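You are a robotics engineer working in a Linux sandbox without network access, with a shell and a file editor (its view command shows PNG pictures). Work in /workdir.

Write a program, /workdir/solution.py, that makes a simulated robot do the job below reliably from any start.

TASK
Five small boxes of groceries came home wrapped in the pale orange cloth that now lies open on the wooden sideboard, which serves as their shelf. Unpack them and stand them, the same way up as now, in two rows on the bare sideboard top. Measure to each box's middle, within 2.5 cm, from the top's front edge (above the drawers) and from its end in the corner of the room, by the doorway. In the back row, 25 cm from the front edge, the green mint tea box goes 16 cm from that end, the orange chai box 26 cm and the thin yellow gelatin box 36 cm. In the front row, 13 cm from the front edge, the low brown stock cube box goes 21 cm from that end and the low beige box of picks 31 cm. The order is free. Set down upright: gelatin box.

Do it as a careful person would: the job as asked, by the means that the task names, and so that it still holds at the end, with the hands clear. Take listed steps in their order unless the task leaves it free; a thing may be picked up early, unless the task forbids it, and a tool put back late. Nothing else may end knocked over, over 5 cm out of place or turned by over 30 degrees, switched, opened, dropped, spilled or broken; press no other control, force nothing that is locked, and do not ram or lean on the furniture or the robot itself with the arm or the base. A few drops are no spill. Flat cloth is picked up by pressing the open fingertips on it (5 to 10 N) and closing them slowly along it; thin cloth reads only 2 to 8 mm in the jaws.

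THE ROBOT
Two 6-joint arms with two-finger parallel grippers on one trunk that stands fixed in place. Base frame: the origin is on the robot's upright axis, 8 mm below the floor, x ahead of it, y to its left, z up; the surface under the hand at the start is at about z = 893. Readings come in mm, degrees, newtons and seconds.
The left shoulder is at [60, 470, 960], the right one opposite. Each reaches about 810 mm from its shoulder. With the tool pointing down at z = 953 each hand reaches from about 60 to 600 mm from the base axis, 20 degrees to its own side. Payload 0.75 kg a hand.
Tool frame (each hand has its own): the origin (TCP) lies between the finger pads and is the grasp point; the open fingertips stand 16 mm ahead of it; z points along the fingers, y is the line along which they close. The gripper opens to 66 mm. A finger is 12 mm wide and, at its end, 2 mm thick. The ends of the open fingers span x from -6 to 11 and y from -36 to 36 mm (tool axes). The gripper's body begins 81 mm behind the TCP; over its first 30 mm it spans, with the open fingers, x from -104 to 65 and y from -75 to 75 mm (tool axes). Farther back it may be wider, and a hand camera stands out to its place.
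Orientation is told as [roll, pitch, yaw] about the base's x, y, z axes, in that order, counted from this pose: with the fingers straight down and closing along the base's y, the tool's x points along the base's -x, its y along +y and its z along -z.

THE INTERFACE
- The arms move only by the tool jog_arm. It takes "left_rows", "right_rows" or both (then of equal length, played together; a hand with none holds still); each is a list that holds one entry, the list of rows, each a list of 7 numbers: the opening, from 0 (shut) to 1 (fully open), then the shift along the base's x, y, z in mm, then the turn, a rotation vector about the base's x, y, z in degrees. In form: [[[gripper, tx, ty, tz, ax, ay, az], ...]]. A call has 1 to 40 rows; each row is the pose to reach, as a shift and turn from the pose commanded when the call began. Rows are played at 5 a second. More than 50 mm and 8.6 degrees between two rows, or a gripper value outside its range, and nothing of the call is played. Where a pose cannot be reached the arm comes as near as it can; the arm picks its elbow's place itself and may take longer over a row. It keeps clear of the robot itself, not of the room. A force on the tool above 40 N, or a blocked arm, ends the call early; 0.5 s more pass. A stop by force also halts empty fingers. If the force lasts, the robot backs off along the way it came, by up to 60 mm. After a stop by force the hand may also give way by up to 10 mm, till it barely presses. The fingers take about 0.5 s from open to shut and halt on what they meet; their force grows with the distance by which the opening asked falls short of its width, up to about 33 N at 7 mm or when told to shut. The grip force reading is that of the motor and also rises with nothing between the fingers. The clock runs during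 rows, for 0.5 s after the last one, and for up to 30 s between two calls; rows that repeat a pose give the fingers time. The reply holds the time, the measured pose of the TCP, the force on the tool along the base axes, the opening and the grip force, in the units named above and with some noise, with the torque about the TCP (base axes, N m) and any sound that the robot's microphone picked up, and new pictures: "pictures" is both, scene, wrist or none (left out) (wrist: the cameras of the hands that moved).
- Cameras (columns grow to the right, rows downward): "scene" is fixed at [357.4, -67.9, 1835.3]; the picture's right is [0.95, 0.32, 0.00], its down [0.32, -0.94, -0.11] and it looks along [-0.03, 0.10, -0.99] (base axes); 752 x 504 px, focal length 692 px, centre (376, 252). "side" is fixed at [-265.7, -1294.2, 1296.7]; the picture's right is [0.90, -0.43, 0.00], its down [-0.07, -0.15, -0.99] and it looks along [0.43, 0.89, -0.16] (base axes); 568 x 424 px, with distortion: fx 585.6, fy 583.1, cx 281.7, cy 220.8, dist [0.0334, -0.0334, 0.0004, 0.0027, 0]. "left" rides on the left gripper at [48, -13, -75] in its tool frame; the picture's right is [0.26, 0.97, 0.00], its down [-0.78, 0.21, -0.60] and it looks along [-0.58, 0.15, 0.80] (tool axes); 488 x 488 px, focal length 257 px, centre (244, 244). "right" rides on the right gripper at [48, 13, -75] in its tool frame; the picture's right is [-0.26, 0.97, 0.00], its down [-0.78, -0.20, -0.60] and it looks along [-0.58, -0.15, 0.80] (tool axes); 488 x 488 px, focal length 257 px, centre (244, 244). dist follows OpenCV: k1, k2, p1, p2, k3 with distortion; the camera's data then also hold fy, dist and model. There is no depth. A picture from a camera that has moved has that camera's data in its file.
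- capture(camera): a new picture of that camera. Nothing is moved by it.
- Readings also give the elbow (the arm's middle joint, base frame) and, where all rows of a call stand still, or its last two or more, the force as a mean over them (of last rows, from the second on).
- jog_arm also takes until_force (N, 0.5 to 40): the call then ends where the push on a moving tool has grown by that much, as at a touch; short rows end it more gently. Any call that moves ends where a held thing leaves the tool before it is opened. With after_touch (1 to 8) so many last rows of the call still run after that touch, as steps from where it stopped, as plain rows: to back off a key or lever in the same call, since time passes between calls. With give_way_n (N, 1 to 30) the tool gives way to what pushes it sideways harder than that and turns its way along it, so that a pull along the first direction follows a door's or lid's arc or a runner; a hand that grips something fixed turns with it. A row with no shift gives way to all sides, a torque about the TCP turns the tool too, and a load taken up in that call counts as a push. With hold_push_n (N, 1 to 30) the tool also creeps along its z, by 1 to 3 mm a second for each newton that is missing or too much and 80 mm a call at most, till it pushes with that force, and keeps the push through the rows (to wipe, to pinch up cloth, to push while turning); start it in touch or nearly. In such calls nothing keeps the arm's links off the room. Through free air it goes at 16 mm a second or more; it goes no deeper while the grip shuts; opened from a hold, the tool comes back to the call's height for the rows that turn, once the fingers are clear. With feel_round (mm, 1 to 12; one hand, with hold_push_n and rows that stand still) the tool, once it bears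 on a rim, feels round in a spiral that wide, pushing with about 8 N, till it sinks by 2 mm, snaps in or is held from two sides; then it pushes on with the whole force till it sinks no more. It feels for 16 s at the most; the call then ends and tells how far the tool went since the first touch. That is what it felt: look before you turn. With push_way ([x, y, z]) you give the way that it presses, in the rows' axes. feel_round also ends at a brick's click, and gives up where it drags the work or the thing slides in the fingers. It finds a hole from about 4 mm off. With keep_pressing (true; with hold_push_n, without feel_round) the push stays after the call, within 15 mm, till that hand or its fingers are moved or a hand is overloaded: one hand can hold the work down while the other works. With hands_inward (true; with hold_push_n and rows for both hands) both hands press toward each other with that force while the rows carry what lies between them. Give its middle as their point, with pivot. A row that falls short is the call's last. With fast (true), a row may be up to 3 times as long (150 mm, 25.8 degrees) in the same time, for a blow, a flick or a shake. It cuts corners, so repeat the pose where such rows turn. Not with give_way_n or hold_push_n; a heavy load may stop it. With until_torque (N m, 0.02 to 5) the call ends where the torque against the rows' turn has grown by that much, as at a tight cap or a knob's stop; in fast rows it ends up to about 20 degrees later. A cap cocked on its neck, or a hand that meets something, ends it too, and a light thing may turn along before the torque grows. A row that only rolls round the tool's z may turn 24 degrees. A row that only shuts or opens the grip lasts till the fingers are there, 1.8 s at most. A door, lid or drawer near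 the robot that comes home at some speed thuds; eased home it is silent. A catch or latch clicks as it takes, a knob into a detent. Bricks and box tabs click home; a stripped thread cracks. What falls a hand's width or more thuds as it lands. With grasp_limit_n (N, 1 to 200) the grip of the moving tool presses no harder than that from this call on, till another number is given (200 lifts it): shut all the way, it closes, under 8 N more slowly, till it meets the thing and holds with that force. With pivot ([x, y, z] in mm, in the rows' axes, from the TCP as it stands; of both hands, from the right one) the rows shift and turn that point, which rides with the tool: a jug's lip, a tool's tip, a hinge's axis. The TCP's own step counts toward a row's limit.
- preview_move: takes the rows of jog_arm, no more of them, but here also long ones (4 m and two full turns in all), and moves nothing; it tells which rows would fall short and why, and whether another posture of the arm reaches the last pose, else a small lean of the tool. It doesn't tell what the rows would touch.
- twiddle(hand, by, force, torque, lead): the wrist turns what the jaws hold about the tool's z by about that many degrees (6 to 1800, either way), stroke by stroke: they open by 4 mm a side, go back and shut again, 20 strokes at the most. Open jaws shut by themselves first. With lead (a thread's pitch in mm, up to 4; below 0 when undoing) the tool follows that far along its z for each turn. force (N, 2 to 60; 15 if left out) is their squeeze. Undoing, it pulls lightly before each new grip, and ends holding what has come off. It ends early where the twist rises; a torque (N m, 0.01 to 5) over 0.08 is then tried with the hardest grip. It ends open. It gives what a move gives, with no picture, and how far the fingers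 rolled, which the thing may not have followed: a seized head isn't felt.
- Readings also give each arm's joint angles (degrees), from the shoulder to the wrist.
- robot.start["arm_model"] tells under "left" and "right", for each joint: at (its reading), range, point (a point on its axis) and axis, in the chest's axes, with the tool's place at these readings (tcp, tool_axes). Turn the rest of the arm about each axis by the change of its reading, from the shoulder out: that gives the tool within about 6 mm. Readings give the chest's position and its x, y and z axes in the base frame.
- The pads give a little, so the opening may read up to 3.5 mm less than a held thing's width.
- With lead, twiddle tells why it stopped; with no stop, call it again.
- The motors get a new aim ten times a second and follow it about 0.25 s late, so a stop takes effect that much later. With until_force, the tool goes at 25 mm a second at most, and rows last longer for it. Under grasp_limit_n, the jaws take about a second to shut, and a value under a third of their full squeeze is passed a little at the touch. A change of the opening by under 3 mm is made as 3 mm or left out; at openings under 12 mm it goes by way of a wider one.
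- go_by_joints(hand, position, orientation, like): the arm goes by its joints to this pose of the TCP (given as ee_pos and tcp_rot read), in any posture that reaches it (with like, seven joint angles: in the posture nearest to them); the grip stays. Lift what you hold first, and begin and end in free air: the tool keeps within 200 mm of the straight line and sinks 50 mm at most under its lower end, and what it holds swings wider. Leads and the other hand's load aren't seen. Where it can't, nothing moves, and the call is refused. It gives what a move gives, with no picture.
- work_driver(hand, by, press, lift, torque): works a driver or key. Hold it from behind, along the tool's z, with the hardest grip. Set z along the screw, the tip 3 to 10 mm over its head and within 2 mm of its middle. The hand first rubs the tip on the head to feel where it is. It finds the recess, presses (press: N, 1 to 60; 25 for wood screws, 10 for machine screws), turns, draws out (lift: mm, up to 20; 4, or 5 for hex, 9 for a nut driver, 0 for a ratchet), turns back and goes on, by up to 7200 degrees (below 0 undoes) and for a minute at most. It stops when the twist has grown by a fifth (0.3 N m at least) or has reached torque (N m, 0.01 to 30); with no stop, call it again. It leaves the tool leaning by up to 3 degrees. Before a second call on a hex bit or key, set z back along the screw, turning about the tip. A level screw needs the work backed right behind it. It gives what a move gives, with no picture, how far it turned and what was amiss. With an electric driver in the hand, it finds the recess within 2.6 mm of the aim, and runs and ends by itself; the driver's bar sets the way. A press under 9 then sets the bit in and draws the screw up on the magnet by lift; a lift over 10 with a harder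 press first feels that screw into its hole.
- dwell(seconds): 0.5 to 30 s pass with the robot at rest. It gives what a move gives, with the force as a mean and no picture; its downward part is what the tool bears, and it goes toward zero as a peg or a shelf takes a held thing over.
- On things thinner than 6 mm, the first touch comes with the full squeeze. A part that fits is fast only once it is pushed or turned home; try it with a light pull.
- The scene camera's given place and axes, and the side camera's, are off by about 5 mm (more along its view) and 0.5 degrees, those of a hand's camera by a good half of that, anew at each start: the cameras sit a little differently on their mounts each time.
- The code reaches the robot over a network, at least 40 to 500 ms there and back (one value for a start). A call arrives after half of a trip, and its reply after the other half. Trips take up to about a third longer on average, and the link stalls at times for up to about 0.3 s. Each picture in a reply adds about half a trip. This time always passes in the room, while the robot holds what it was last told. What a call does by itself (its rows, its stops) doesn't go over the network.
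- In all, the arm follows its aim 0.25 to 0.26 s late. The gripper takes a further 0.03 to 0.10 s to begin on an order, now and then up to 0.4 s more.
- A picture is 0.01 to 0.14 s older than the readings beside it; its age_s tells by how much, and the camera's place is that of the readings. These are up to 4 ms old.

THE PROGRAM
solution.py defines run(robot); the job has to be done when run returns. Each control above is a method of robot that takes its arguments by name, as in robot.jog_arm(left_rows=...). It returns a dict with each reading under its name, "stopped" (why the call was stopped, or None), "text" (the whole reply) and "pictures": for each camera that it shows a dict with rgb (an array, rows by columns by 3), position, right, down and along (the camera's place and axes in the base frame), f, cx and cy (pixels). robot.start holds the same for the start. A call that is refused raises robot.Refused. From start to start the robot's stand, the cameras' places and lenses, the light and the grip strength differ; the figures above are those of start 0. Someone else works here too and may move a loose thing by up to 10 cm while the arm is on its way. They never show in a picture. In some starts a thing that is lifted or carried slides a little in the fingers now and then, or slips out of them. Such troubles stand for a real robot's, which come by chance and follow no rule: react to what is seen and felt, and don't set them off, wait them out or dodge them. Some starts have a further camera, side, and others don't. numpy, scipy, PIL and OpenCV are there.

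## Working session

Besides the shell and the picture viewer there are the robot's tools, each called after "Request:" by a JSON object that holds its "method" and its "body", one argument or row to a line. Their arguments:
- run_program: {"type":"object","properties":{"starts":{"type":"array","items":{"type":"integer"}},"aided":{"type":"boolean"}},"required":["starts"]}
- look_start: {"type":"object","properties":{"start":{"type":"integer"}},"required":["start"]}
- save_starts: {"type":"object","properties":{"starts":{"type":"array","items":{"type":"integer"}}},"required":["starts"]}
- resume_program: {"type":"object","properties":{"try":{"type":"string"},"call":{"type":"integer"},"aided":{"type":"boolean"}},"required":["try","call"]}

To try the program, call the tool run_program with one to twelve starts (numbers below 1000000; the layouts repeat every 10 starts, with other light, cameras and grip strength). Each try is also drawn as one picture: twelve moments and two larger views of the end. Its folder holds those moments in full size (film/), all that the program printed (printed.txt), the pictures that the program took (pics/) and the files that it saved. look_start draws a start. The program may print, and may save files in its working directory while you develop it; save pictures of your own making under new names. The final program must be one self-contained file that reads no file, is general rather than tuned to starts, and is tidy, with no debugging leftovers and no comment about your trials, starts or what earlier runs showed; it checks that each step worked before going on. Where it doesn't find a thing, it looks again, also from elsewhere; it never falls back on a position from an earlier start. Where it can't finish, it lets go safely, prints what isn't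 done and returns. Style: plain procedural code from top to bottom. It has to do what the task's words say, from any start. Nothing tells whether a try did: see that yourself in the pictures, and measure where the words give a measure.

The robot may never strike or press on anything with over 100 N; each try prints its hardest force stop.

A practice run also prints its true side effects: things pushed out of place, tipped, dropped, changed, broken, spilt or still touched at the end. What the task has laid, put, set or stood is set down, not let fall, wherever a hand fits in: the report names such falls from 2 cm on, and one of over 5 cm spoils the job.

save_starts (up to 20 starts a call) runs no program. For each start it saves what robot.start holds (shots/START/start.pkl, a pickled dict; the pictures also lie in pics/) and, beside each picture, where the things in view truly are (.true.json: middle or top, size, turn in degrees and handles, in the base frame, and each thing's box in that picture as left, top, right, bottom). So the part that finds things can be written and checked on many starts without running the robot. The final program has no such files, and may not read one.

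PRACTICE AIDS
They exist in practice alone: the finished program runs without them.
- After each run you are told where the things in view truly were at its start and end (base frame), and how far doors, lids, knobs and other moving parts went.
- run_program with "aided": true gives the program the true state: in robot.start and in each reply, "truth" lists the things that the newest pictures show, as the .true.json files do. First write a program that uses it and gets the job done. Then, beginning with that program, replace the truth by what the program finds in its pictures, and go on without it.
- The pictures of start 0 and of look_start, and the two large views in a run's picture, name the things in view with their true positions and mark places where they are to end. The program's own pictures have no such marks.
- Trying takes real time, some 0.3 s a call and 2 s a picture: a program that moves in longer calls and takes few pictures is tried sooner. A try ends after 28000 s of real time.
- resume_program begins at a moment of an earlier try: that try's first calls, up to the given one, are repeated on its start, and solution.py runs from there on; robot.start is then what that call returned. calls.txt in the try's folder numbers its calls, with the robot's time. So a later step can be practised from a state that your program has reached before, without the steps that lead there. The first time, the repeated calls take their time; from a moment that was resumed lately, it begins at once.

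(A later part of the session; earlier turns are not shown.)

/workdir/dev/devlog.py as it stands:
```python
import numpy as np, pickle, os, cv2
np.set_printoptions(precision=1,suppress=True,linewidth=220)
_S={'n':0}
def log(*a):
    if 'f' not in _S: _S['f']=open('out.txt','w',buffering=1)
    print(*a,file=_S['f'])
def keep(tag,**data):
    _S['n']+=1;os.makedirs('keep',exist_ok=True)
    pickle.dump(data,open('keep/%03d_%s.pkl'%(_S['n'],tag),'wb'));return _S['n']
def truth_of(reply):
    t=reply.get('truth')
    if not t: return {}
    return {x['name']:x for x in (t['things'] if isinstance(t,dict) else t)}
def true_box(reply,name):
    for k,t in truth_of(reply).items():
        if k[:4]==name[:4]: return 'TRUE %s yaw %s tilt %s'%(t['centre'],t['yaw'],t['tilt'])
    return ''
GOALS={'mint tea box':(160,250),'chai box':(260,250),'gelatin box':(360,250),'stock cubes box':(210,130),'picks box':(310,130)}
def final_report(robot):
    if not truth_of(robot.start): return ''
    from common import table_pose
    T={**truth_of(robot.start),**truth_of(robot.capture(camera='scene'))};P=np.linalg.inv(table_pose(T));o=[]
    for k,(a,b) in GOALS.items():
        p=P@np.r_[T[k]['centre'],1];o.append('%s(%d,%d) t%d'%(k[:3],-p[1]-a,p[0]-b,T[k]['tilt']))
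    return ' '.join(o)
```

Request:
{"method": "run_program", "body": {
  "starts": [21,25,22,24,26,29,30,31],
  "aided": true
}}

```text
start 21: the program ran to its end; ended at 345 s after 124 calls; force stops 0; side effects: none; picture: runs/010_start21/film.png
truly, at the start (base frame, mm): mint tea box middle [413.0, 55.0, 922.0], turned 88.0 degrees; sideboard top top [478.0, -150.0, 886.0], turned -92.0 degrees; chai box middle [408.0, -85.0, 922.0], turned 88.0 degrees; gelatin box middle [533.0, 50.0, 931.0], turned 88.0 degrees; stock cubes box middle [528.0, -90.0, 907.0], turned 88.0 degrees; picks box middle [481.0, -18.0, 907.0], turned 88.0 degrees; microfibre cloth middle [481.0, -18.0, 889.0], its own corners [[589.0, -121.0, 889.0], [585.0, 84.0, 891.0], [379.0, 80.0, 889.0], [383.0, -124.0, 889.0]], 100% lying open; batteries drawer middle [429.0, -41.0, 753.0], slid to 0.0 (shut 0.0, open 260.0); key dish middle [471.0, -320.0, 905.0], turned 88.0 degrees; bulbs drawer middle [421.0, -255.0, 753.0], slid to 0.0 (shut 0.0, open 260.0); matches drawer middle [437.0, 174.0, 753.0], slid to 0.0 (shut 0.0, open 260.0)
truly, at the end (base frame, mm): mint tea box middle [570.0, 357.0, 916.0], turned 88.0 degrees; sideboard top top [478.0, -150.0, 886.0], turned -92.0 degrees; chai box middle [565.0, 255.0, 916.0], turned 87.0 degrees; gelatin box middle [557.0, 160.0, 926.0], turned 87.0 degrees; stock cubes box middle [447.0, 310.0, 901.0], turned 89.0 degrees; picks box middle [444.0, 213.0, 901.0], turned 88.0 degrees; key dish middle [471.0, -320.0, 905.0], turned 88.0 degrees
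truly, parts that move: batteries drawer slides from 0 (shut) to 260 (open) mm: 0 at the start, 0 to 0 on the way, 0 at the end; bulbs drawer slides from 0 (shut) to 260 (open) mm: 0 at the start, 0 to 0 on the way, 0 at the end; matches drawer slides from 0 (shut) to 260 (open) mm: 0 at the start, 0 to 0 on the way, 0 at the end; tealights drawer slides from 0 (shut) to 260 (open) mm: 0 at the start, 0 to 0 on the way, 0 at the end; pegs drawer slides from 0 (shut) to 260 (open) mm: 0 at the start, 0 to 0 on the way, 0 at the end; stamps drawer slides from 0 (shut) to 260 (open) mm: 0 at the start, 0 to 0 on the way, 0 at the end; keys drawer slides from 0 (shut) to 260 (open) mm: 0 at the start, 0 to 0 on the way, 0 at the end; air fryer temperature dial turns from 0 (shut) to 270 (open) degrees: 0 at the start, 0 to 0 on the way, 0 at the end

start 25: the program ran to its end; ended at 303 s after 109 calls; force stops 0; side effects: none; picture: runs/010_start25/film.png
truly, at the start (base frame, mm): mint tea box middle [392.0, 96.0, 917.0], turned 96.0 degrees; sideboard top top [485.0, -97.0, 882.0], turned -84.0 degrees; chai box middle [407.0, -43.0, 917.0], turned 96.0 degrees; gelatin box middle [512.0, 108.0, 927.0], turned 96.0 degrees; stock cubes box middle [526.0, -31.0, 902.0], turned 96.0 degrees; picks box middle [469.0, 34.0, 902.0], turned 96.0 degrees; microfibre cloth middle [469.0, 33.0, 885.0], its own corners [[591.0, -53.0, 885.0], [558.0, 149.0, 886.0], [354.0, 117.0, 885.0], [387.0, -85.0, 885.0]], 100% lying open; tealights drawer middle [378.0, 431.0, 749.0], slid to 0.0 (shut 0.0, open 260.0); batteries drawer middle [421.0, 4.0, 749.0], slid to 0.0 (shut 0.0, open 260.0); matches drawer middle [399.0, 217.0, 749.0], slid to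 0.0 (shut 0.0, open 260.0); key dish middle [502.0, -267.0, 900.0], turned 96.0 degrees; bulbs drawer middle [443.0, -210.0, 749.0], slid to 0.0 (shut 0.0, open 260.0)
truly, at the end (base frame, mm): mint tea box middle [506.0, 418.0, 912.0], turned 96.0 degrees; sideboard top top [485.0, -97.0, 882.0], turned -84.0 degrees; chai box middle [514.0, 316.0, 912.0], turned 96.0 degrees; gelatin box middle [522.0, 220.0, 922.0], turned 96.0 degrees; stock cubes box middle [394.0, 358.0, 897.0], turned 96.0 degrees; picks box middle [402.0, 257.0, 897.0], turned 97.0 degrees; air fryer temperature dial middle [366.0, -577.0, 1113.0], turned to 0.0 degrees (shut 0.0, open 270.0); key dish middle [502.0, -267.0, 900.0], turned 96.0 degrees
truly, parts that move: tealights drawer slides from 0 (shut) to 260 (open) mm: 0 at the start, 0 to 0 on the way, 0 at the end; batteries drawer slides from 0 (shut) to 260 (open) mm: 0 at the start, 0 to 0 on the way, 0 at the end; matches drawer slides from 0 (shut) to 260 (open) mm: 0 at the start, 0 to 0 on the way, 0 at the end; bulbs drawer slides from 0 (shut) to 260 (open) mm: 0 at the start, 0 to 0 on the way, 0 at the end; pegs drawer slides from 0 (shut) to 260 (open) mm: 0 at the start, 0 to 0 on the way, 0 at the end; stamps drawer slides from 0 (shut) to 260 (open) mm: 0 at the start, 0 to 0 on the way, 0 at the end; keys drawer slides from 0 (shut) to 260 (open) mm: 0 at the start, 0 to 0 on the way, 0 at the end; air fryer temperature dial turns from 0 (shut) to 270 (open) degrees: 0 at the start, 0 to 0 on the way, 0 at the end

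start 22: the program ran to its end; ended at 293 s after 111 calls; force stops 0; side effects: none; picture: runs/010_start22/film.png
truly, at the start (base frame, mm): mint tea box middle [376.0, 85.0, 923.0], turned 92.0 degrees; sideboard top top [456.0, -114.0, 888.0], turned -88.0 degrees; chai box middle [381.0, -55.0, 923.0], turned 92.0 degrees; gelatin box middle [496.0, 90.0, 933.0], turned 92.0 degrees; stock cubes box middle [501.0, -50.0, 908.0], turned 92.0 degrees; picks box middle [448.0, 18.0, 908.0], turned 92.0 degrees; microfibre cloth middle [448.0, 18.0, 891.0], its own corners [[564.0, -76.0, 891.0], [544.0, 128.0, 892.0], [339.0, 108.0, 891.0], [359.0, -95.0, 891.0]], 100% lying open; batteries drawer middle [399.0, -9.0, 754.0], slid to 0.0 (shut 0.0, open 260.0); key dish middle [462.0, -284.0, 906.0], turned 92.0 degrees; bulbs drawer middle [407.0, -223.0, 754.0], slid to 0.0 (shut 0.0, open 260.0); matches drawer middle [391.0, 206.0, 754.0], slid to 0.0 (shut 0.0, open 260.0); tealights drawer middle [383.0, 420.0, 754.0], slid to 0.0 (shut 0.0, open 260.0)
truly, at the end (base frame, mm): mint tea box middle [509.0, 403.0, 918.0], turned 92.0 degrees; sideboard top top [456.0, -114.0, 888.0], turned -88.0 degrees; chai box middle [512.0, 303.0, 918.0], turned 92.0 degrees; gelatin box middle [512.0, 201.0, 928.0], turned 92.0 degrees; stock cubes box middle [392.0, 350.0, 903.0], turned 92.0 degrees; picks box middle [394.0, 250.0, 903.0], turned 92.0 degrees; air fryer temperature dial middle [306.0, -585.0, 1118.0], turned to 0.0 degrees (shut 0.0, open 270.0); key dish middle [462.0, -284.0, 906.0], turned 92.0 degrees; microfibre cloth middle [448.0, 18.0, 891.0], its own corners [[564.0, -76.0, 891.0], [544.0, 127.0, 892.0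], [339.0, 108.0, 892.0], [359.0, -95.0, 892.0]], 100% lying open; matches drawer middle [391.0, 206.0, 754.0], slid to 0.0 (shut 0.0, open 260.0)
truly, parts that move: batteries drawer slides from 0 (shut) to 260 (open) mm: 0 at the start, 0 to 0 on the way, 0 at the end; bulbs drawer slides from 0 (shut) to 260 (open) mm: 0 at the start, 0 to 0 on the way, 0 at the end; matches drawer slides from 0 (shut) to 260 (open) mm: 0 at the start, 0 to 0 on the way, 0 at the end; tealights drawer slides from 0 (shut) to 260 (open) mm: 0 at the start, 0 to 0 on the way, 0 at the end; pegs drawer slides from 0 (shut) to 260 (open) mm: 0 at the start, 0 to 0 on the way, 0 at the end; stamps drawer slides from 0 (shut) to 260 (open) mm: 0 at the start, 0 to 0 on the way, 0 at the end; air fryer temperature dial turns from 0 (shut) to 270 (open) degrees: 0 at the start, 0 to 0 on the way, 0 at the end

start 24: the program ran to its end; ended at 329 s after 110 calls; force stops 0; side effects: none; picture: runs/010_start24/film.png
truly, at the start (base frame, mm): mint tea box middle [400.0, 70.0, 928.0], turned 93.0 degrees; sideboard top top [482.0, -128.0, 893.0], turned -87.0 degrees; chai box middle [407.0, -70.0, 928.0], turned 93.0 degrees; gelatin box middle [520.0, 76.0, 938.0], turned 93.0 degrees; stock cubes box middle [527.0, -64.0, 913.0], turned 93.0 degrees; picks box middle [473.0, 4.0, 913.0], turned 93.0 degrees; microfibre cloth middle [473.0, 3.0, 896.0], its own corners [[590.0, -89.0, 896.0], [569.0, 114.0, 897.0], [364.0, 93.0, 896.0], [385.0, -110.0, 896.0]], 100% lying open; batteries drawer middle [424.0, -23.0, 760.0], slid to 0.0 (shut 0.0, open 260.0); key dish middle [490.0, -298.0, 911.0], turned 93.0 degrees; matches drawer middle [414.0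, 191.0, 760.0], slid to 0.0 (shut 0.0, open 260.0); tealights drawer middle [404.0, 405.0, 760.0], slid to 0.0 (shut 0.0, open 260.0); bulbs drawer middle [434.0, -238.0, 760.0], slid to 0.0 (shut 0.0, open 260.0)
truly, at the end (base frame, mm): mint tea box middle [533.0, 389.0, 923.0], turned 93.0 degrees; sideboard top top [482.0, -128.0, 893.0], turned -87.0 degrees; chai box middle [536.0, 288.0, 923.0], turned 92.0 degrees; gelatin box middle [537.0, 191.0, 933.0], turned 94.0 degrees; stock cubes box middle [418.0, 332.0, 908.0], turned 95.0 degrees; picks box middle [420.0, 235.0, 908.0], turned 93.0 degrees; key dish middle [490.0, -298.0, 911.0], turned 93.0 degrees; air fryer temperature dial middle [337.0, -600.0, 1124.0], turned to 0.0 degrees (shut 0.0, open 270.0)
truly, parts that move: batteries drawer slides from 0 (shut) to 260 (open) mm: 0 at the start, 0 to 0 on the way, 0 at the end; matches drawer slides from 0 (shut) to 260 (open) mm: 0 at the start, 0 to 0 on the way, 0 at the end; tealights drawer slides from 0 (shut) to 260 (open) mm: 0 at the start, 0 to 0 on the way, 0 at the end; bulbs drawer slides from 0 (shut) to 260 (open) mm: 0 at the start, 0 to 0 on the way, 0 at the end; pegs drawer slides from 0 (shut) to 260 (open) mm: 0 at the start, 0 to 0 on the way, 0 at the end; stamps drawer slides from 0 (shut) to 260 (open) mm: 0 at the start, 0 to 0 on the way, 0 at the end; keys drawer slides from 0 (shut) to 260 (open) mm: 0 at the start, 0 to 0 on the way, 0 at the end; air fryer temperature dial turns from 0 (shut) to 270 (open) degrees: 0 at the start, 0 to 0 on the way, 0 at the end

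start 26: the program ran to its end; ended at 277 s after 103 calls; force stops 0; side effects: none; picture: runs/010_start26/film.png
truly, at the start (base frame, mm): mint tea box middle [407.0, 112.0, 913.0], turned 93.0 degrees; sideboard top top [490.0, -86.0, 878.0], turned -87.0 degrees; chai box middle [415.0, -28.0, 913.0], turned 93.0 degrees; gelatin box middle [527.0, 118.0, 923.0], turned 93.0 degrees; stock cubes box middle [534.0, -21.0, 898.0], turned 93.0 degrees; picks box middle [481.0, 46.0, 898.0], turned 93.0 degrees; microfibre cloth middle [481.0, 46.0, 881.0], its own corners [[598.0, -46.0, 881.0], [575.0, 157.0, 882.0], [370.0, 134.0, 881.0], [393.0, -69.0, 881.0]], 100% lying open; key dish middle [500.0, -256.0, 896.0], turned 93.0 degrees; batteries drawer middle [432.0, 18.0, 744.0], slid to 0.0 (shut 0.0, open 260.0); matches drawer middle [420.0, 233.0, 744.0], slid to 0.0 (shut 0.0, open 260.0); bulbs drawer middle [443.0, -196.0, 744.0], slid to 0.0 (shut 0.0, open 260.0); tealights drawer middle [408.0, 447.0, 744.0], slid to 0.0 (shut 0.0, open 260.0)
truly, at the end (base frame, mm): mint tea box middle [532.0, 423.0, 908.0], turned 93.0 degrees; sideboard top top [490.0, -86.0, 878.0], turned -87.0 degrees; chai box middle [540.0, 323.0, 908.0], turned 93.0 degrees; gelatin box middle [543.0, 224.0, 918.0], turned 93.0 degrees; stock cubes box middle [416.0, 366.0, 893.0], turned 93.0 degrees; picks box middle [422.0, 268.0, 893.0], turned 93.0 degrees; air fryer temperature dial middle [349.0, -559.0, 1109.0], turned to 0.0 degrees (shut 0.0, open 270.0); key dish middle [500.0, -256.0, 896.0], turned 93.0 degrees
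truly, parts that move: batteries drawer slides from 0 (shut) to 260 (open) mm: 0 at the start, 0 to 0 on the way, 0 at the end; matches drawer slides from 0 (shut) to 260 (open) mm: 0 at the start, 0 to 0 on the way, 0 at the end; bulbs drawer slides from 0 (shut) to 260 (open) mm: 0 at the start, 0 to 0 on the way, 0 at the end; tealights drawer slides from 0 (shut) to 260 (open) mm: 0 at the start, 0 to 0 on the way, 0 at the end; air fryer temperature dial turns from 0 (shut) to 270 (open) degrees: 0 at the start, 0 to 0 on the way, 0 at the end; pegs drawer slides from 0 (shut) to 260 (open) mm: 0 at the start, 0 to 0 on the way, 0 at the end; stamps drawer slides from 0 (shut) to 260 (open) mm: 0 at the start, 0 to 0 on the way, 0 at the end; keys drawer slides from 0 (shut) to 260 (open) mm: 0 at the start, 0 to 0 on the way, 0 at the end
stock cube box: it slipped out of the fingers; looking again

start 29: the program ran to its end; ended at 331 s after 121 calls; force stops 0; side effects: none; picture: runs/010_start29/film.png
truly, at the start (base frame, mm): mint tea box middle [370.0, 75.0, 924.0], turned 94.0 degrees; sideboard top top [457.0, -121.0, 889.0], turned -86.0 degrees; chai box middle [380.0, -65.0, 924.0], turned 94.0 degrees; gelatin box middle [489.0, 84.0, 934.0], turned 94.0 degrees; stock cubes box middle [500.0, -56.0, 909.0], turned 94.0 degrees; picks box middle [445.0, 10.0, 909.0], turned 94.0 degrees; air fryer temperature dial middle [327.0, -598.0, 1119.0], turned to 0.0 degrees (shut 0.0, open 270.0); air fryer middle [479.0, -631.0, 1044.0], turned -86.0 degrees; air fryer basket middle [399.0, -637.0, 977.0], slid to 0.0 (shut 0.0, open 195.0); tealights drawer middle [363.0, 410.0, 755.0], slid to 0.0 (shut 0.0, open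 260.0); key dish middle [470.0, -291.0, 907.0], turned 94.0 degrees; matches drawer middle [380.0, 196.0, 755.0], slid to 0.0 (shut 0.0, open 260.0); air fryer plug middle [657.0, -387.0, 1054.0], turned -86.0 degrees; microfibre cloth middle [445.0, 10.0, 891.0], its own corners [[564.0, -79.0, 892.0], [536.0, 123.0, 893.0], [332.0, 96.0, 891.0], [360.0, -106.0, 891.0]], 100% lying open; air fryer cord middle [647.0, -470.0, 918.0]; pencils drawer middle [429.0, -446.0, 755.0], slid to 0.0 (shut 0.0, open 260.0)
truly, at the end (base frame, mm): mint tea box middle [485.0, 391.0, 919.0], turned 94.0 degrees; sideboard top top [457.0, -121.0, 889.0], turned -86.0 degrees; chai box middle [493.0, 292.0, 919.0], turned 94.0 degrees; gelatin box middle [500.0, 192.0, 929.0], turned 93.0 degrees; stock cubes box middle [370.0, 334.0, 904.0], turned 94.0 degrees; picks box middle [376.0, 233.0, 904.0], turned 93.0 degrees; key dish middle [470.0, -291.0, 907.0], turned 94.0 degrees; air fryer temperature dial middle [327.0, -598.0, 1119.0], turned to 0.0 degrees (shut 0.0, open 270.0); matches drawer middle [380.0, 196.0, 755.0], slid to 0.0 (shut 0.0, open 260.0); microfibre cloth middle [445.0, 10.0, 892.0], its own corners [[564.0, -79.0, 892.0], [536.0, 123.0, 893.0], [332.0, 96.0, 893.0], [360.0, -106.0, 893.0]], 100% lying open
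truly, parts that move: air fryer temperature dial turns from 0 (shut) to 270 (open) degrees: 0 at the start, 0 to 0 on the way, 0 at the end; air fryer basket slides from 0 (shut) to 195 (open) mm: 0 at the start, 0 to 0 on the way, 0 at the end; tealights drawer slides from 0 (shut) to 260 (open) mm: 0 at the start, 0 to 0 on the way, 0 at the end; matches drawer slides from 0 (shut) to 260 (open) mm: 0 at the start, 0 to 0 on the way, 0 at the end; pencils drawer slides from 0 (shut) to 260 (open) mm: 0 at the start, 0 to 0 on the way, 0 at the end; bulbs drawer slides from 0 (shut) to 260 (open) mm: 0 at the start, 0 to 0 on the way, 0 at the end; batteries drawer slides from 0 (shut) to 260 (open) mm: 0 at the start, 0 to 0 on the way, 0 at the end; pegs drawer slides from 0 (shut) to 260 (open) mm: 0 at the start, 0 to 0 on the way, 0 at the end

start 30: the program ran to its end; ended at 303 s after 120 calls; force stops 0; side effects: none; picture: runs/010_start30/film.png
truly, at the start (base frame, mm): mint tea box middle [394.0, 25.0, 928.0], turned 84.0 degrees; sideboard top top [446.0, -184.0, 893.0], turned -96.0 degrees; chai box middle [380.0, -115.0, 928.0], turned 84.0 degrees; gelatin box middle [513.0, 12.0, 938.0], turned 84.0 degrees; stock cubes box middle [499.0, -127.0, 913.0], turned 84.0 degrees; picks box middle [456.0, -52.0, 913.0], turned 84.0 degrees; microfibre cloth middle [456.0, -52.0, 896.0], its own corners [[558.0, -161.0, 896.0], [567.0, 43.0, 897.0], [361.0, 52.0, 896.0], [352.0, -152.0, 896.0]], 100% lying open; batteries drawer middle [404.0, -72.0, 760.0], slid to 0.0 (shut 0.0, open 260.0); matches drawer middle [425.0, 142.0, 760.0], slid to 0.0 (shut 0.0, open 260.0); key dish middle [429.0, -353.0, 911.0], turned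 84.0 degrees; tealights drawer middle [446.0, 356.0, 760.0], slid to 0.0 (shut 0.0, open 260.0); bulbs drawer middle [382.0, -285.0, 760.0], slid to 0.0 (shut 0.0, open 260.0)
truly, at the end (base frame, mm): mint tea box middle [572.0, 321.0, 923.0], turned 84.0 degrees; sideboard top top [446.0, -184.0, 893.0], turned -96.0 degrees; chai box middle [559.0, 219.0, 923.0], turned 84.0 degrees; gelatin box middle [549.0, 120.0, 933.0], turned 85.0 degrees; stock cubes box middle [446.0, 280.0, 908.0], turned 85.0 degrees; picks box middle [437.0, 183.0, 908.0], turned 85.0 degrees; key dish middle [429.0, -353.0, 911.0], turned 84.0 degrees; microfibre cloth middle [456.0, -52.0, 896.0], its own corners [[558.0, -161.0, 896.0], [567.0, 43.0, 898.0], [361.0, 52.0, 898.0], [353.0, -152.0, 898.0]], 100% lying open; bulbs drawer middle [382.0, -285.0, 760.0], slid to 0.0 (shut 0.0, open 260.0)
truly, parts that move: batteries drawer slides from 0 (shut) to 260 (open) mm: 0 at the start, 0 to 0 on the way, 0 at the end; matches drawer slides from 0 (shut) to 260 (open) mm: 0 at the start, 0 to 0 on the way, 0 at the end; tealights drawer slides from 0 (shut) to 260 (open) mm: 0 at the start, 0 to 0 on the way, 0 at the end; bulbs drawer slides from 0 (shut) to 260 (open) mm: 0 at the start, 0 to 0 on the way, 0 at the end; stamps drawer slides from 0 (shut) to 260 (open) mm: 0 at the start, 0 to 0 on the way, 0 at the end; pegs drawer slides from 0 (shut) to 260 (open) mm: 0 at the start, 0 to 0 on the way, 0 at the end; keys drawer slides from 0 (shut) to 260 (open) mm: 0 at the start, 0 to 0 on the way, 0 at the end; air fryer temperature dial turns from 0 (shut) to 270 (open) degrees: 0 at the start, 0 to 0 on the way, 0 at the end

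start 31: the program ran to its end; ended at 339 s after 116 calls; force stops 0; side effects: none; picture: runs/010_start31/film.png
truly, at the start (base frame, mm): mint tea box middle [413.0, 55.0, 922.0], turned 88.0 degrees; sideboard top top [478.0, -150.0, 886.0], turned -92.0 degrees; chai box middle [408.0, -85.0, 922.0], turned 88.0 degrees; gelatin box middle [533.0, 50.0, 931.0], turned 88.0 degrees; stock cubes box middle [528.0, -90.0, 907.0], turned 88.0 degrees; picks box middle [481.0, -18.0, 907.0], turned 88.0 degrees; microfibre cloth middle [481.0, -18.0, 889.0], its own corners [[589.0, -121.0, 889.0], [585.0, 84.0, 891.0], [379.0, 80.0, 889.0], [383.0, -124.0, 889.0]], 100% lying open; batteries drawer middle [429.0, -41.0, 753.0], slid to 0.0 (shut 0.0, open 260.0); key dish middle [471.0, -320.0, 905.0], turned 88.0 degrees; matches drawer middle [437.0, 174.0, 753.0], slid to 0.0 (shut 0.0, open 260.0); bulbs drawer middle [421.0, -255.0, 753.0], slid to 0.0 (shut 0.0, open 260.0); tealights drawer middle [446.0, 388.0, 753.0], slid to 0.0 (shut 0.0, open 260.0)
truly, at the end (base frame, mm): mint tea box middle [571.0, 354.0, 916.0], turned 88.0 degrees; sideboard top top [478.0, -150.0, 886.0], turned -92.0 degrees; chai box middle [565.0, 254.0, 916.0], turned 88.0 degrees; gelatin box middle [561.0, 156.0, 926.0], turned 87.0 degrees; stock cubes box middle [448.0, 308.0, 901.0], turned 88.0 degrees; picks box middle [500.0, 208.0, 901.0], turned 86.0 degrees; key dish middle [471.0, -320.0, 905.0], turned 88.0 degrees
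truly, parts that move: batteries drawer slides from 0 (shut) to 260 (open) mm: 0 at the start, 0 to 0 on the way, 0 at the end; matches drawer slides from 0 (shut) to 260 (open) mm: 0 at the start, 0 to 0 on the way, 0 at the end; bulbs drawer slides from 0 (shut) to 260 (open) mm: 0 at the start, 0 to 0 on the way, 0 at the end; tealights drawer slides from 0 (shut) to 260 (open) mm: 0 at the start, 0 to 0 on the way, 0 at the end; stamps drawer slides from 0 (shut) to 260 (open) mm: 0 at the start, 0 to 0 on the way, 0 at the end; pegs drawer slides from 0 (shut) to 260 (open) mm: 0 at the start, 0 to 0 on the way, 0 at the end; keys drawer slides from 0 (shut) to 260 (open) mm: 0 at the start, 0 to 0 on the way, 0 at the end; air fryer temperature dial turns from 0 (shut) to 270 (open) degrees: 0 at the start, 0 to 0 on the way, 0 at the end
picks box: it was not where the fingers went for it; looking again
not done: the picks box could not be brought to its place
```

```bash
cd /workdir; python dev/digest.py '010*' | sed 's/np.float64//g; s/  */ /g'
```

```text
010_start21 8 moves F37 cha 0.55/0.51 sto 0.44/0.28 FINAL min(0,6) t0 cha(2,5) t0 gel(-2,0) t0 sto(1,5) t0 pic(-1,5) t0
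 chai left lean 0 near [(-0.5)] g [-0. -0.2 -2. ] c [ 0.3 0.1 -4.9] held 0.7:25,0° 0.8:0,0° 0.7:7,2° 0.8:0,1° 0.8:-0,0° down [(-1.0), (-1.0)]
010_start22 7 moves F32 cha 0.50/0.37 sto 0.45/0.26 FINAL min(-4,3) t0 cha(-4,3) t0 gel(-2,0) t0 sto(-5,4) t0 pic(-5,3) t0
010_start24 7 moves F34 cha 0.57/0.57 sto 0.51/0.26 FINAL min(-3,10) t0 cha(-2,8) t0 gel(-5,4) t0 sto(-2,12) t0 pic(-5,9) t0
 gelatin left lean 30 near [(-0.3)] g [ 1.5 -0.4 -1.6] c [ 1.6 0.8 -6.7] held 0.7:19,1° 0.6:6,-2° 0.7:-1,1° 0.7:-0,-0° down [(1.0), (-0.3)]
010_start25 7 moves F36 cha 0.57/0.53 sto 0.46/0.24 FINAL min(0,7) t0 cha(2,4) t0 gel(0,2) t0 sto(-1,9) t0 pic(0,6) t0
010_start26 7 moves F33 cha 0.54/0.34 sto 0.45/0.16 FINAL min(4,1) t0 cha(4,3) t0 gel(3,1) t0 sto(5,2) t0 pic(3,3) t0
 stock cube right lean 45 near [(-0.8)] g [ 1.3 -0.9 0.6] c [ 2.5 -1.1 -0. ] held 0.6:-0,1° 0.6:0,0° down [] q4 80 stopped in row 8 (right hand): the held thing left the tool; the commanded pose is now the measured one TROUBLE it slipped out of the fingers
010_start29 8 moves F35 cha 0.54/0.34 sto 0.44/0.20 FINAL min(1,-3) t0 cha(1,-2) t0 gel(1,-2) t0 sto(0,-2) t0 pic(1,-3) t0
 chai left lean 0 near [(1.8), (-0.7)] g [-0.9 2.1 -0.9] c [-0.8 2.1 -1.2] held 0.6:0,-0° 0.6:-0,-0° 0.6:-0,0° 0.6:-0,-0° 0.6:-4,-0° 0.6:-9,-0° down [(5.1), (0.5), (0.9)]
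 stock cube right lean 45 near [(0.7)] g [ 1.3 -0.6 -0.2] c [ 1.7 -1.2 0.2] held 0.6:-2,3° 0.6:-6,-8° 0.6:8,3° 0.7:-1,-4° down [(-3.1), (-5.5)]
010_start30 8 moves F36 cha 0.49/0.48 sto 0.34/0.02 FINAL min(-4,5) t0 cha(-2,2) t0 gel(-2,3) t0 sto(0,3) t0 pic(-3,5) t0
 chai left lean 45 near [(-1.9), (1.7), (-2.0), (0.5)] g [-0.6 1.1 -1.2] c [-1.5 -0. -1.4] held 0.7:1,-0° 0.7:8,-6° 0.7:0,-0° 0.7:-0,-0° down [(-2.9), (-2.9)]
 chai left lean 10 near [(-0.1)] g [ 0.4 1.9 -2.7] c [ 0.1 2.1 -3.2] held 0.7:0,-0° 0.6:7,2° 0.7:0,-0° 0.7:0,-0° down [(-0.4), (-0.6)]
010_start31 8 moves F37 cha 0.48/0.48 sto 0.45/0.16 FINAL min(3,7) t0 cha(3,5) t0 gel(1,4) t0 sto(3,6) t0 pic(1,61) t0
 picks left lean 0 near [] g c held down [] TROUBLE it was not where the fingers went for it
```

```bash
cd /workdir/dev; wc -l *.py; cat build.py; cat motion.py
```

```text
   25 arm.py
   17 build.py
   47 common.py
   25 devlog.py
   16 digest.py
   23 fing.py
   55 fingfit.py
   56 fingfit2.py
   30 hand.py
  239 job.py
   20 kin.py
  156 motion.py
  134 plan.py
   14 show.py
  161 survey.py
   16 sysid.py
   24 sysid2.py
   31 t_hand.py
   23 t_plan.py
   23 t_survey.py
  184 vision.py
 1319 total
"""python build.py [final] -> /workdir/solution.py"""
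import sys,re
final=len(sys.argv)>1
HEAD='''"""Moves five grocery boxes from a cloth into two rows on the sideboard top."""
import functools
import itertools

import cv2
import numpy as np
from scipy import ndimage, spatial
'''
if not final: HEAD+="import sys; sys.path.insert(0,'/workdir/dev')\nfrom devlog import *\n"
parts=[]
for m in('motion','vision','survey','hand','plan','job'):
    L=[l for l in open(f'/workdir/dev/{m}.py').read().split('\n') if not re.match(r'(from|import) ',l) and not(final and l.endswith('#dev'))]
    parts.append('\n'.join(L).strip('\n'))
open('/workdir/solution.py','w').write(HEAD+'\n'+'\n\n\n'.join(parts)+'\n')
import cv2
import numpy as np
from devlog import *  #dev

JOINTS = [0, 1, 3, 4, 5, 6]
PLAY = np.array([0.18, 1.2, 0.5, 0.18, 0.24, 0.17])
SAG = np.array([0.0, 1.4, 0.3, 0.0, -0.3, 0.0])
JAW, SQUEEZE = 66.0, 8.0
UP = np.array([0.0, 0.0, 1.0])


def rotation(vector_deg):
    return cv2.Rodrigues(np.radians(np.asarray(vector_deg, float)))[0]


def turn_of(matrix):
    return np.degrees(cv2.Rodrigues(np.ascontiguousarray(matrix))[0].ravel())


def pose_of(axes, origin):
    pose = np.eye(4)
    pose[:3, :3], pose[:3, 3] = axes, origin
    return pose


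def between(a, b, share):
    turn = turn_of(b[:3, :3] @ a[:3, :3].T)
    return pose_of(rotation(share * turn) @ a[:3, :3], a[:3, 3] + share * (b[:3, 3] - a[:3, 3]))


def step_of(a, b):
    return np.r_[b[:3, 3] - a[:3, 3], turn_of(b[:3, :3] @ a[:3, :3].T)]


def nudged(pose, step):
    return pose_of(rotation(step[3:]) @ pose[:3, :3], pose[:3, 3] + step[:3])


def raised(pose, height):
    return pose_of(pose[:3, :3], pose[:3, 3] + height * UP)


def parts_of(a, b, shift, turn):
    step = step_of(a, b)
    return int(max(np.linalg.norm(step[:3]) / shift, np.linalg.norm(step[3:]) / turn)) + 1


def poses_between(a, b, shift, turn):
    count = parts_of(a, b, shift, turn)
    return [between(a, b, (part + 1) / count) for part in range(count)]


def make_arm(start, name):
    model = start["arm_model"][name]
    chest = pose_of(np.array(start["chest axes"]).T, start["chest position"])
    left, _, right = np.linalg.svd(np.array(model["tool_axes"]).T)
    axes = np.array(model["axis"])[JOINTS] @ chest[:3, :3].T
    arm = dict(name=name, at=np.array(model["at"])[JOINTS],
               points=np.array(model["point"])[JOINTS] @ chest[:3, :3].T + chest[:3, 3],
               axes=axes / np.linalg.norm(axes, axis=1, keepdims=True),
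               home=chest @ pose_of(left @ right, model["tcp"]),
               play=PLAY.copy(), doubt=np.diag((0.2 * PLAY) ** 2), lag=np.zeros(6), taut=np.zeros(6, bool),
               error=np.zeros(6), grip=1.0, side=1 if name == "left" else -1)
    read_arm(arm, start)
    return arm


def forward(arm, angles):
    chain, axes, points = np.eye(4), [], []
    for axis, point, angle in zip(arm["axes"], arm["points"], angles - arm["at"]):
        axes.append(chain[:3, :3] @ axis)
        points.append(chain[:3, :3] @ point + chain[:3, 3])
        turn = rotation(axis * angle)
        chain = chain @ pose_of(turn, point - turn @ point)
    tool = chain @ arm["home"]
    return tool, np.c_[np.radians(np.cross(axes, tool[:3, 3] - np.array(points))), axes].T


def inverse(arm, target, angles):
    for _ in range(25):
        tool, jacobian = forward(arm, angles)
        change = np.linalg.solve(jacobian.T @ jacobian + 1e-4 * np.eye(6), jacobian.T @ step_of(tool, target))
        angles = angles + change * min(1.0, 10 / max(np.abs(change).max(), 1e-9))
        angles[2] = max(angles[2], 20)
        if np.abs(change).max() < 0.005:
            break
    return angles


def read_arm(arm, reply):
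    name = arm["name"]
    angles = np.array(reply[name + "_joint angles"])[JOINTS]
    tool, jacobian = forward(arm, angles)
    miss = np.array(reply[name + "_ee_pos"]) - tool[:3, 3]
    place = jacobian[:3]
    arm["angles"] = angles + place.T @ np.linalg.solve(place @ place.T + 2 * np.eye(3), miss)
    arm["tool"] = pose_of(forward(arm, arm["angles"])[0][:3, :3], reply[name + "_ee_pos"])
    arm["width"] = reply[name + "_width"]


def play_rows(robot, arm, steps, pictures="none"):
    rows = [[arm["grip"], *map(float, step)] for step in steps]
    reply = robot.jog_arm(**{arm["name"] + "_rows": [rows]}, grasp_limit_n=SQUEEZE, pictures=pictures)
    read_arm(arm, reply)
    return reply


def set_jaw(robot, arm, width):
    arm["grip"] = width / JAW
    play_rows(robot, arm, np.zeros((2, 6)))
    log('   jaw', width, arm["width"])  #dev


def aims_for(arm, target, pace):
    """Poses to command so that the tool itself goes straight to the target: each joint is led by its play."""
    angles = anchor = arm["angles"]
    lag, here = arm["lag"], arm["tool"]
    shift = np.r_[forward(arm, angles)[0][:3, 3] - here[:3, 3], 0, 0, 0]
    aims = [forward(arm, angles + lag - SAG)[0]]
    parts = parts_of(here, target, pace, 0.2 * pace)
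    for share in np.r_[np.arange(0.5, parts), parts] / parts:
        angles = inverse(arm, nudged(between(here, target, share), shift), angles)
        moves = np.abs(angles - anchor) > 0.06
        lag = np.where(moves, np.sign(angles - anchor) * arm["play"], lag)
        anchor = np.where(moves, angles, anchor)
        aims += poses_between(aims[-1], forward(arm, angles + lag - SAG)[0], 45, 7.5)
    return aims + aims[-1:], angles, lag


def learn_play(arm, short, way):
    """Corrects the joints' play by how far they have stopped short of their aims."""
    jacobian = forward(arm, arm["angles"])[1]
    effect = jacobian * np.where(arm["taut"], way - np.sign(arm["lag"]), 0)
    unsure = np.where(arm["taut"], 0.03, arm["play"]) ** 2
    noise = np.diag(np.array([1.0, 1.0, 1.5, 0.3, 0.3, 0.3]) ** 2) + jacobian * unsure @ jacobian.T
    doubt = arm["doubt"] + np.diag((0.02 * PLAY) ** 2)
    gain = doubt @ effect.T @ np.linalg.inv(effect @ doubt @ effect.T + noise)
    arm["play"] = np.clip(arm["play"] + gain @ jacobian @ short, 0.4 * PLAY, 2 * PLAY)
    arm["doubt"] = doubt - gain @ effect @ doubt


def jog(robot, arm, target, pace, learn=False, pictures="none"):
    """Moves the tool, by pace mm a row, to a pose given as the robot reads it."""
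    aims, angles, lag = aims_for(arm, target, pace)
    before, way = arm["angles"], np.sign(lag)
    for first in range(0, len(aims) - 1, 40):
        reply = play_rows(robot, arm, [step_of(aims[first], aim) for aim in aims[first + 1:first + 41]], pictures)
        if reply["stopped"]:
            break
    short = angles - arm["angles"]
    log('   jog', arm["name"], len(aims) - 1, 'miss', step_of(target, arm["tool"]), 'w', arm["width"], 'F', np.array(reply[arm["name"] + "_force"]), 'q4 %.0f' % arm["angles"][2], reply["stopped"] or '')  #dev
    if learn and not reply["stopped"]:
        learn_play(arm, short, way)
    arm["taut"] = ((arm["angles"] - before) * way > 0.12) | (arm["taut"] & (lag == arm["lag"]))
    arm["lag"] = np.where(arm["taut"], way * arm["play"], np.clip(lag + short, -arm["play"], arm["play"]))
    return reply
```

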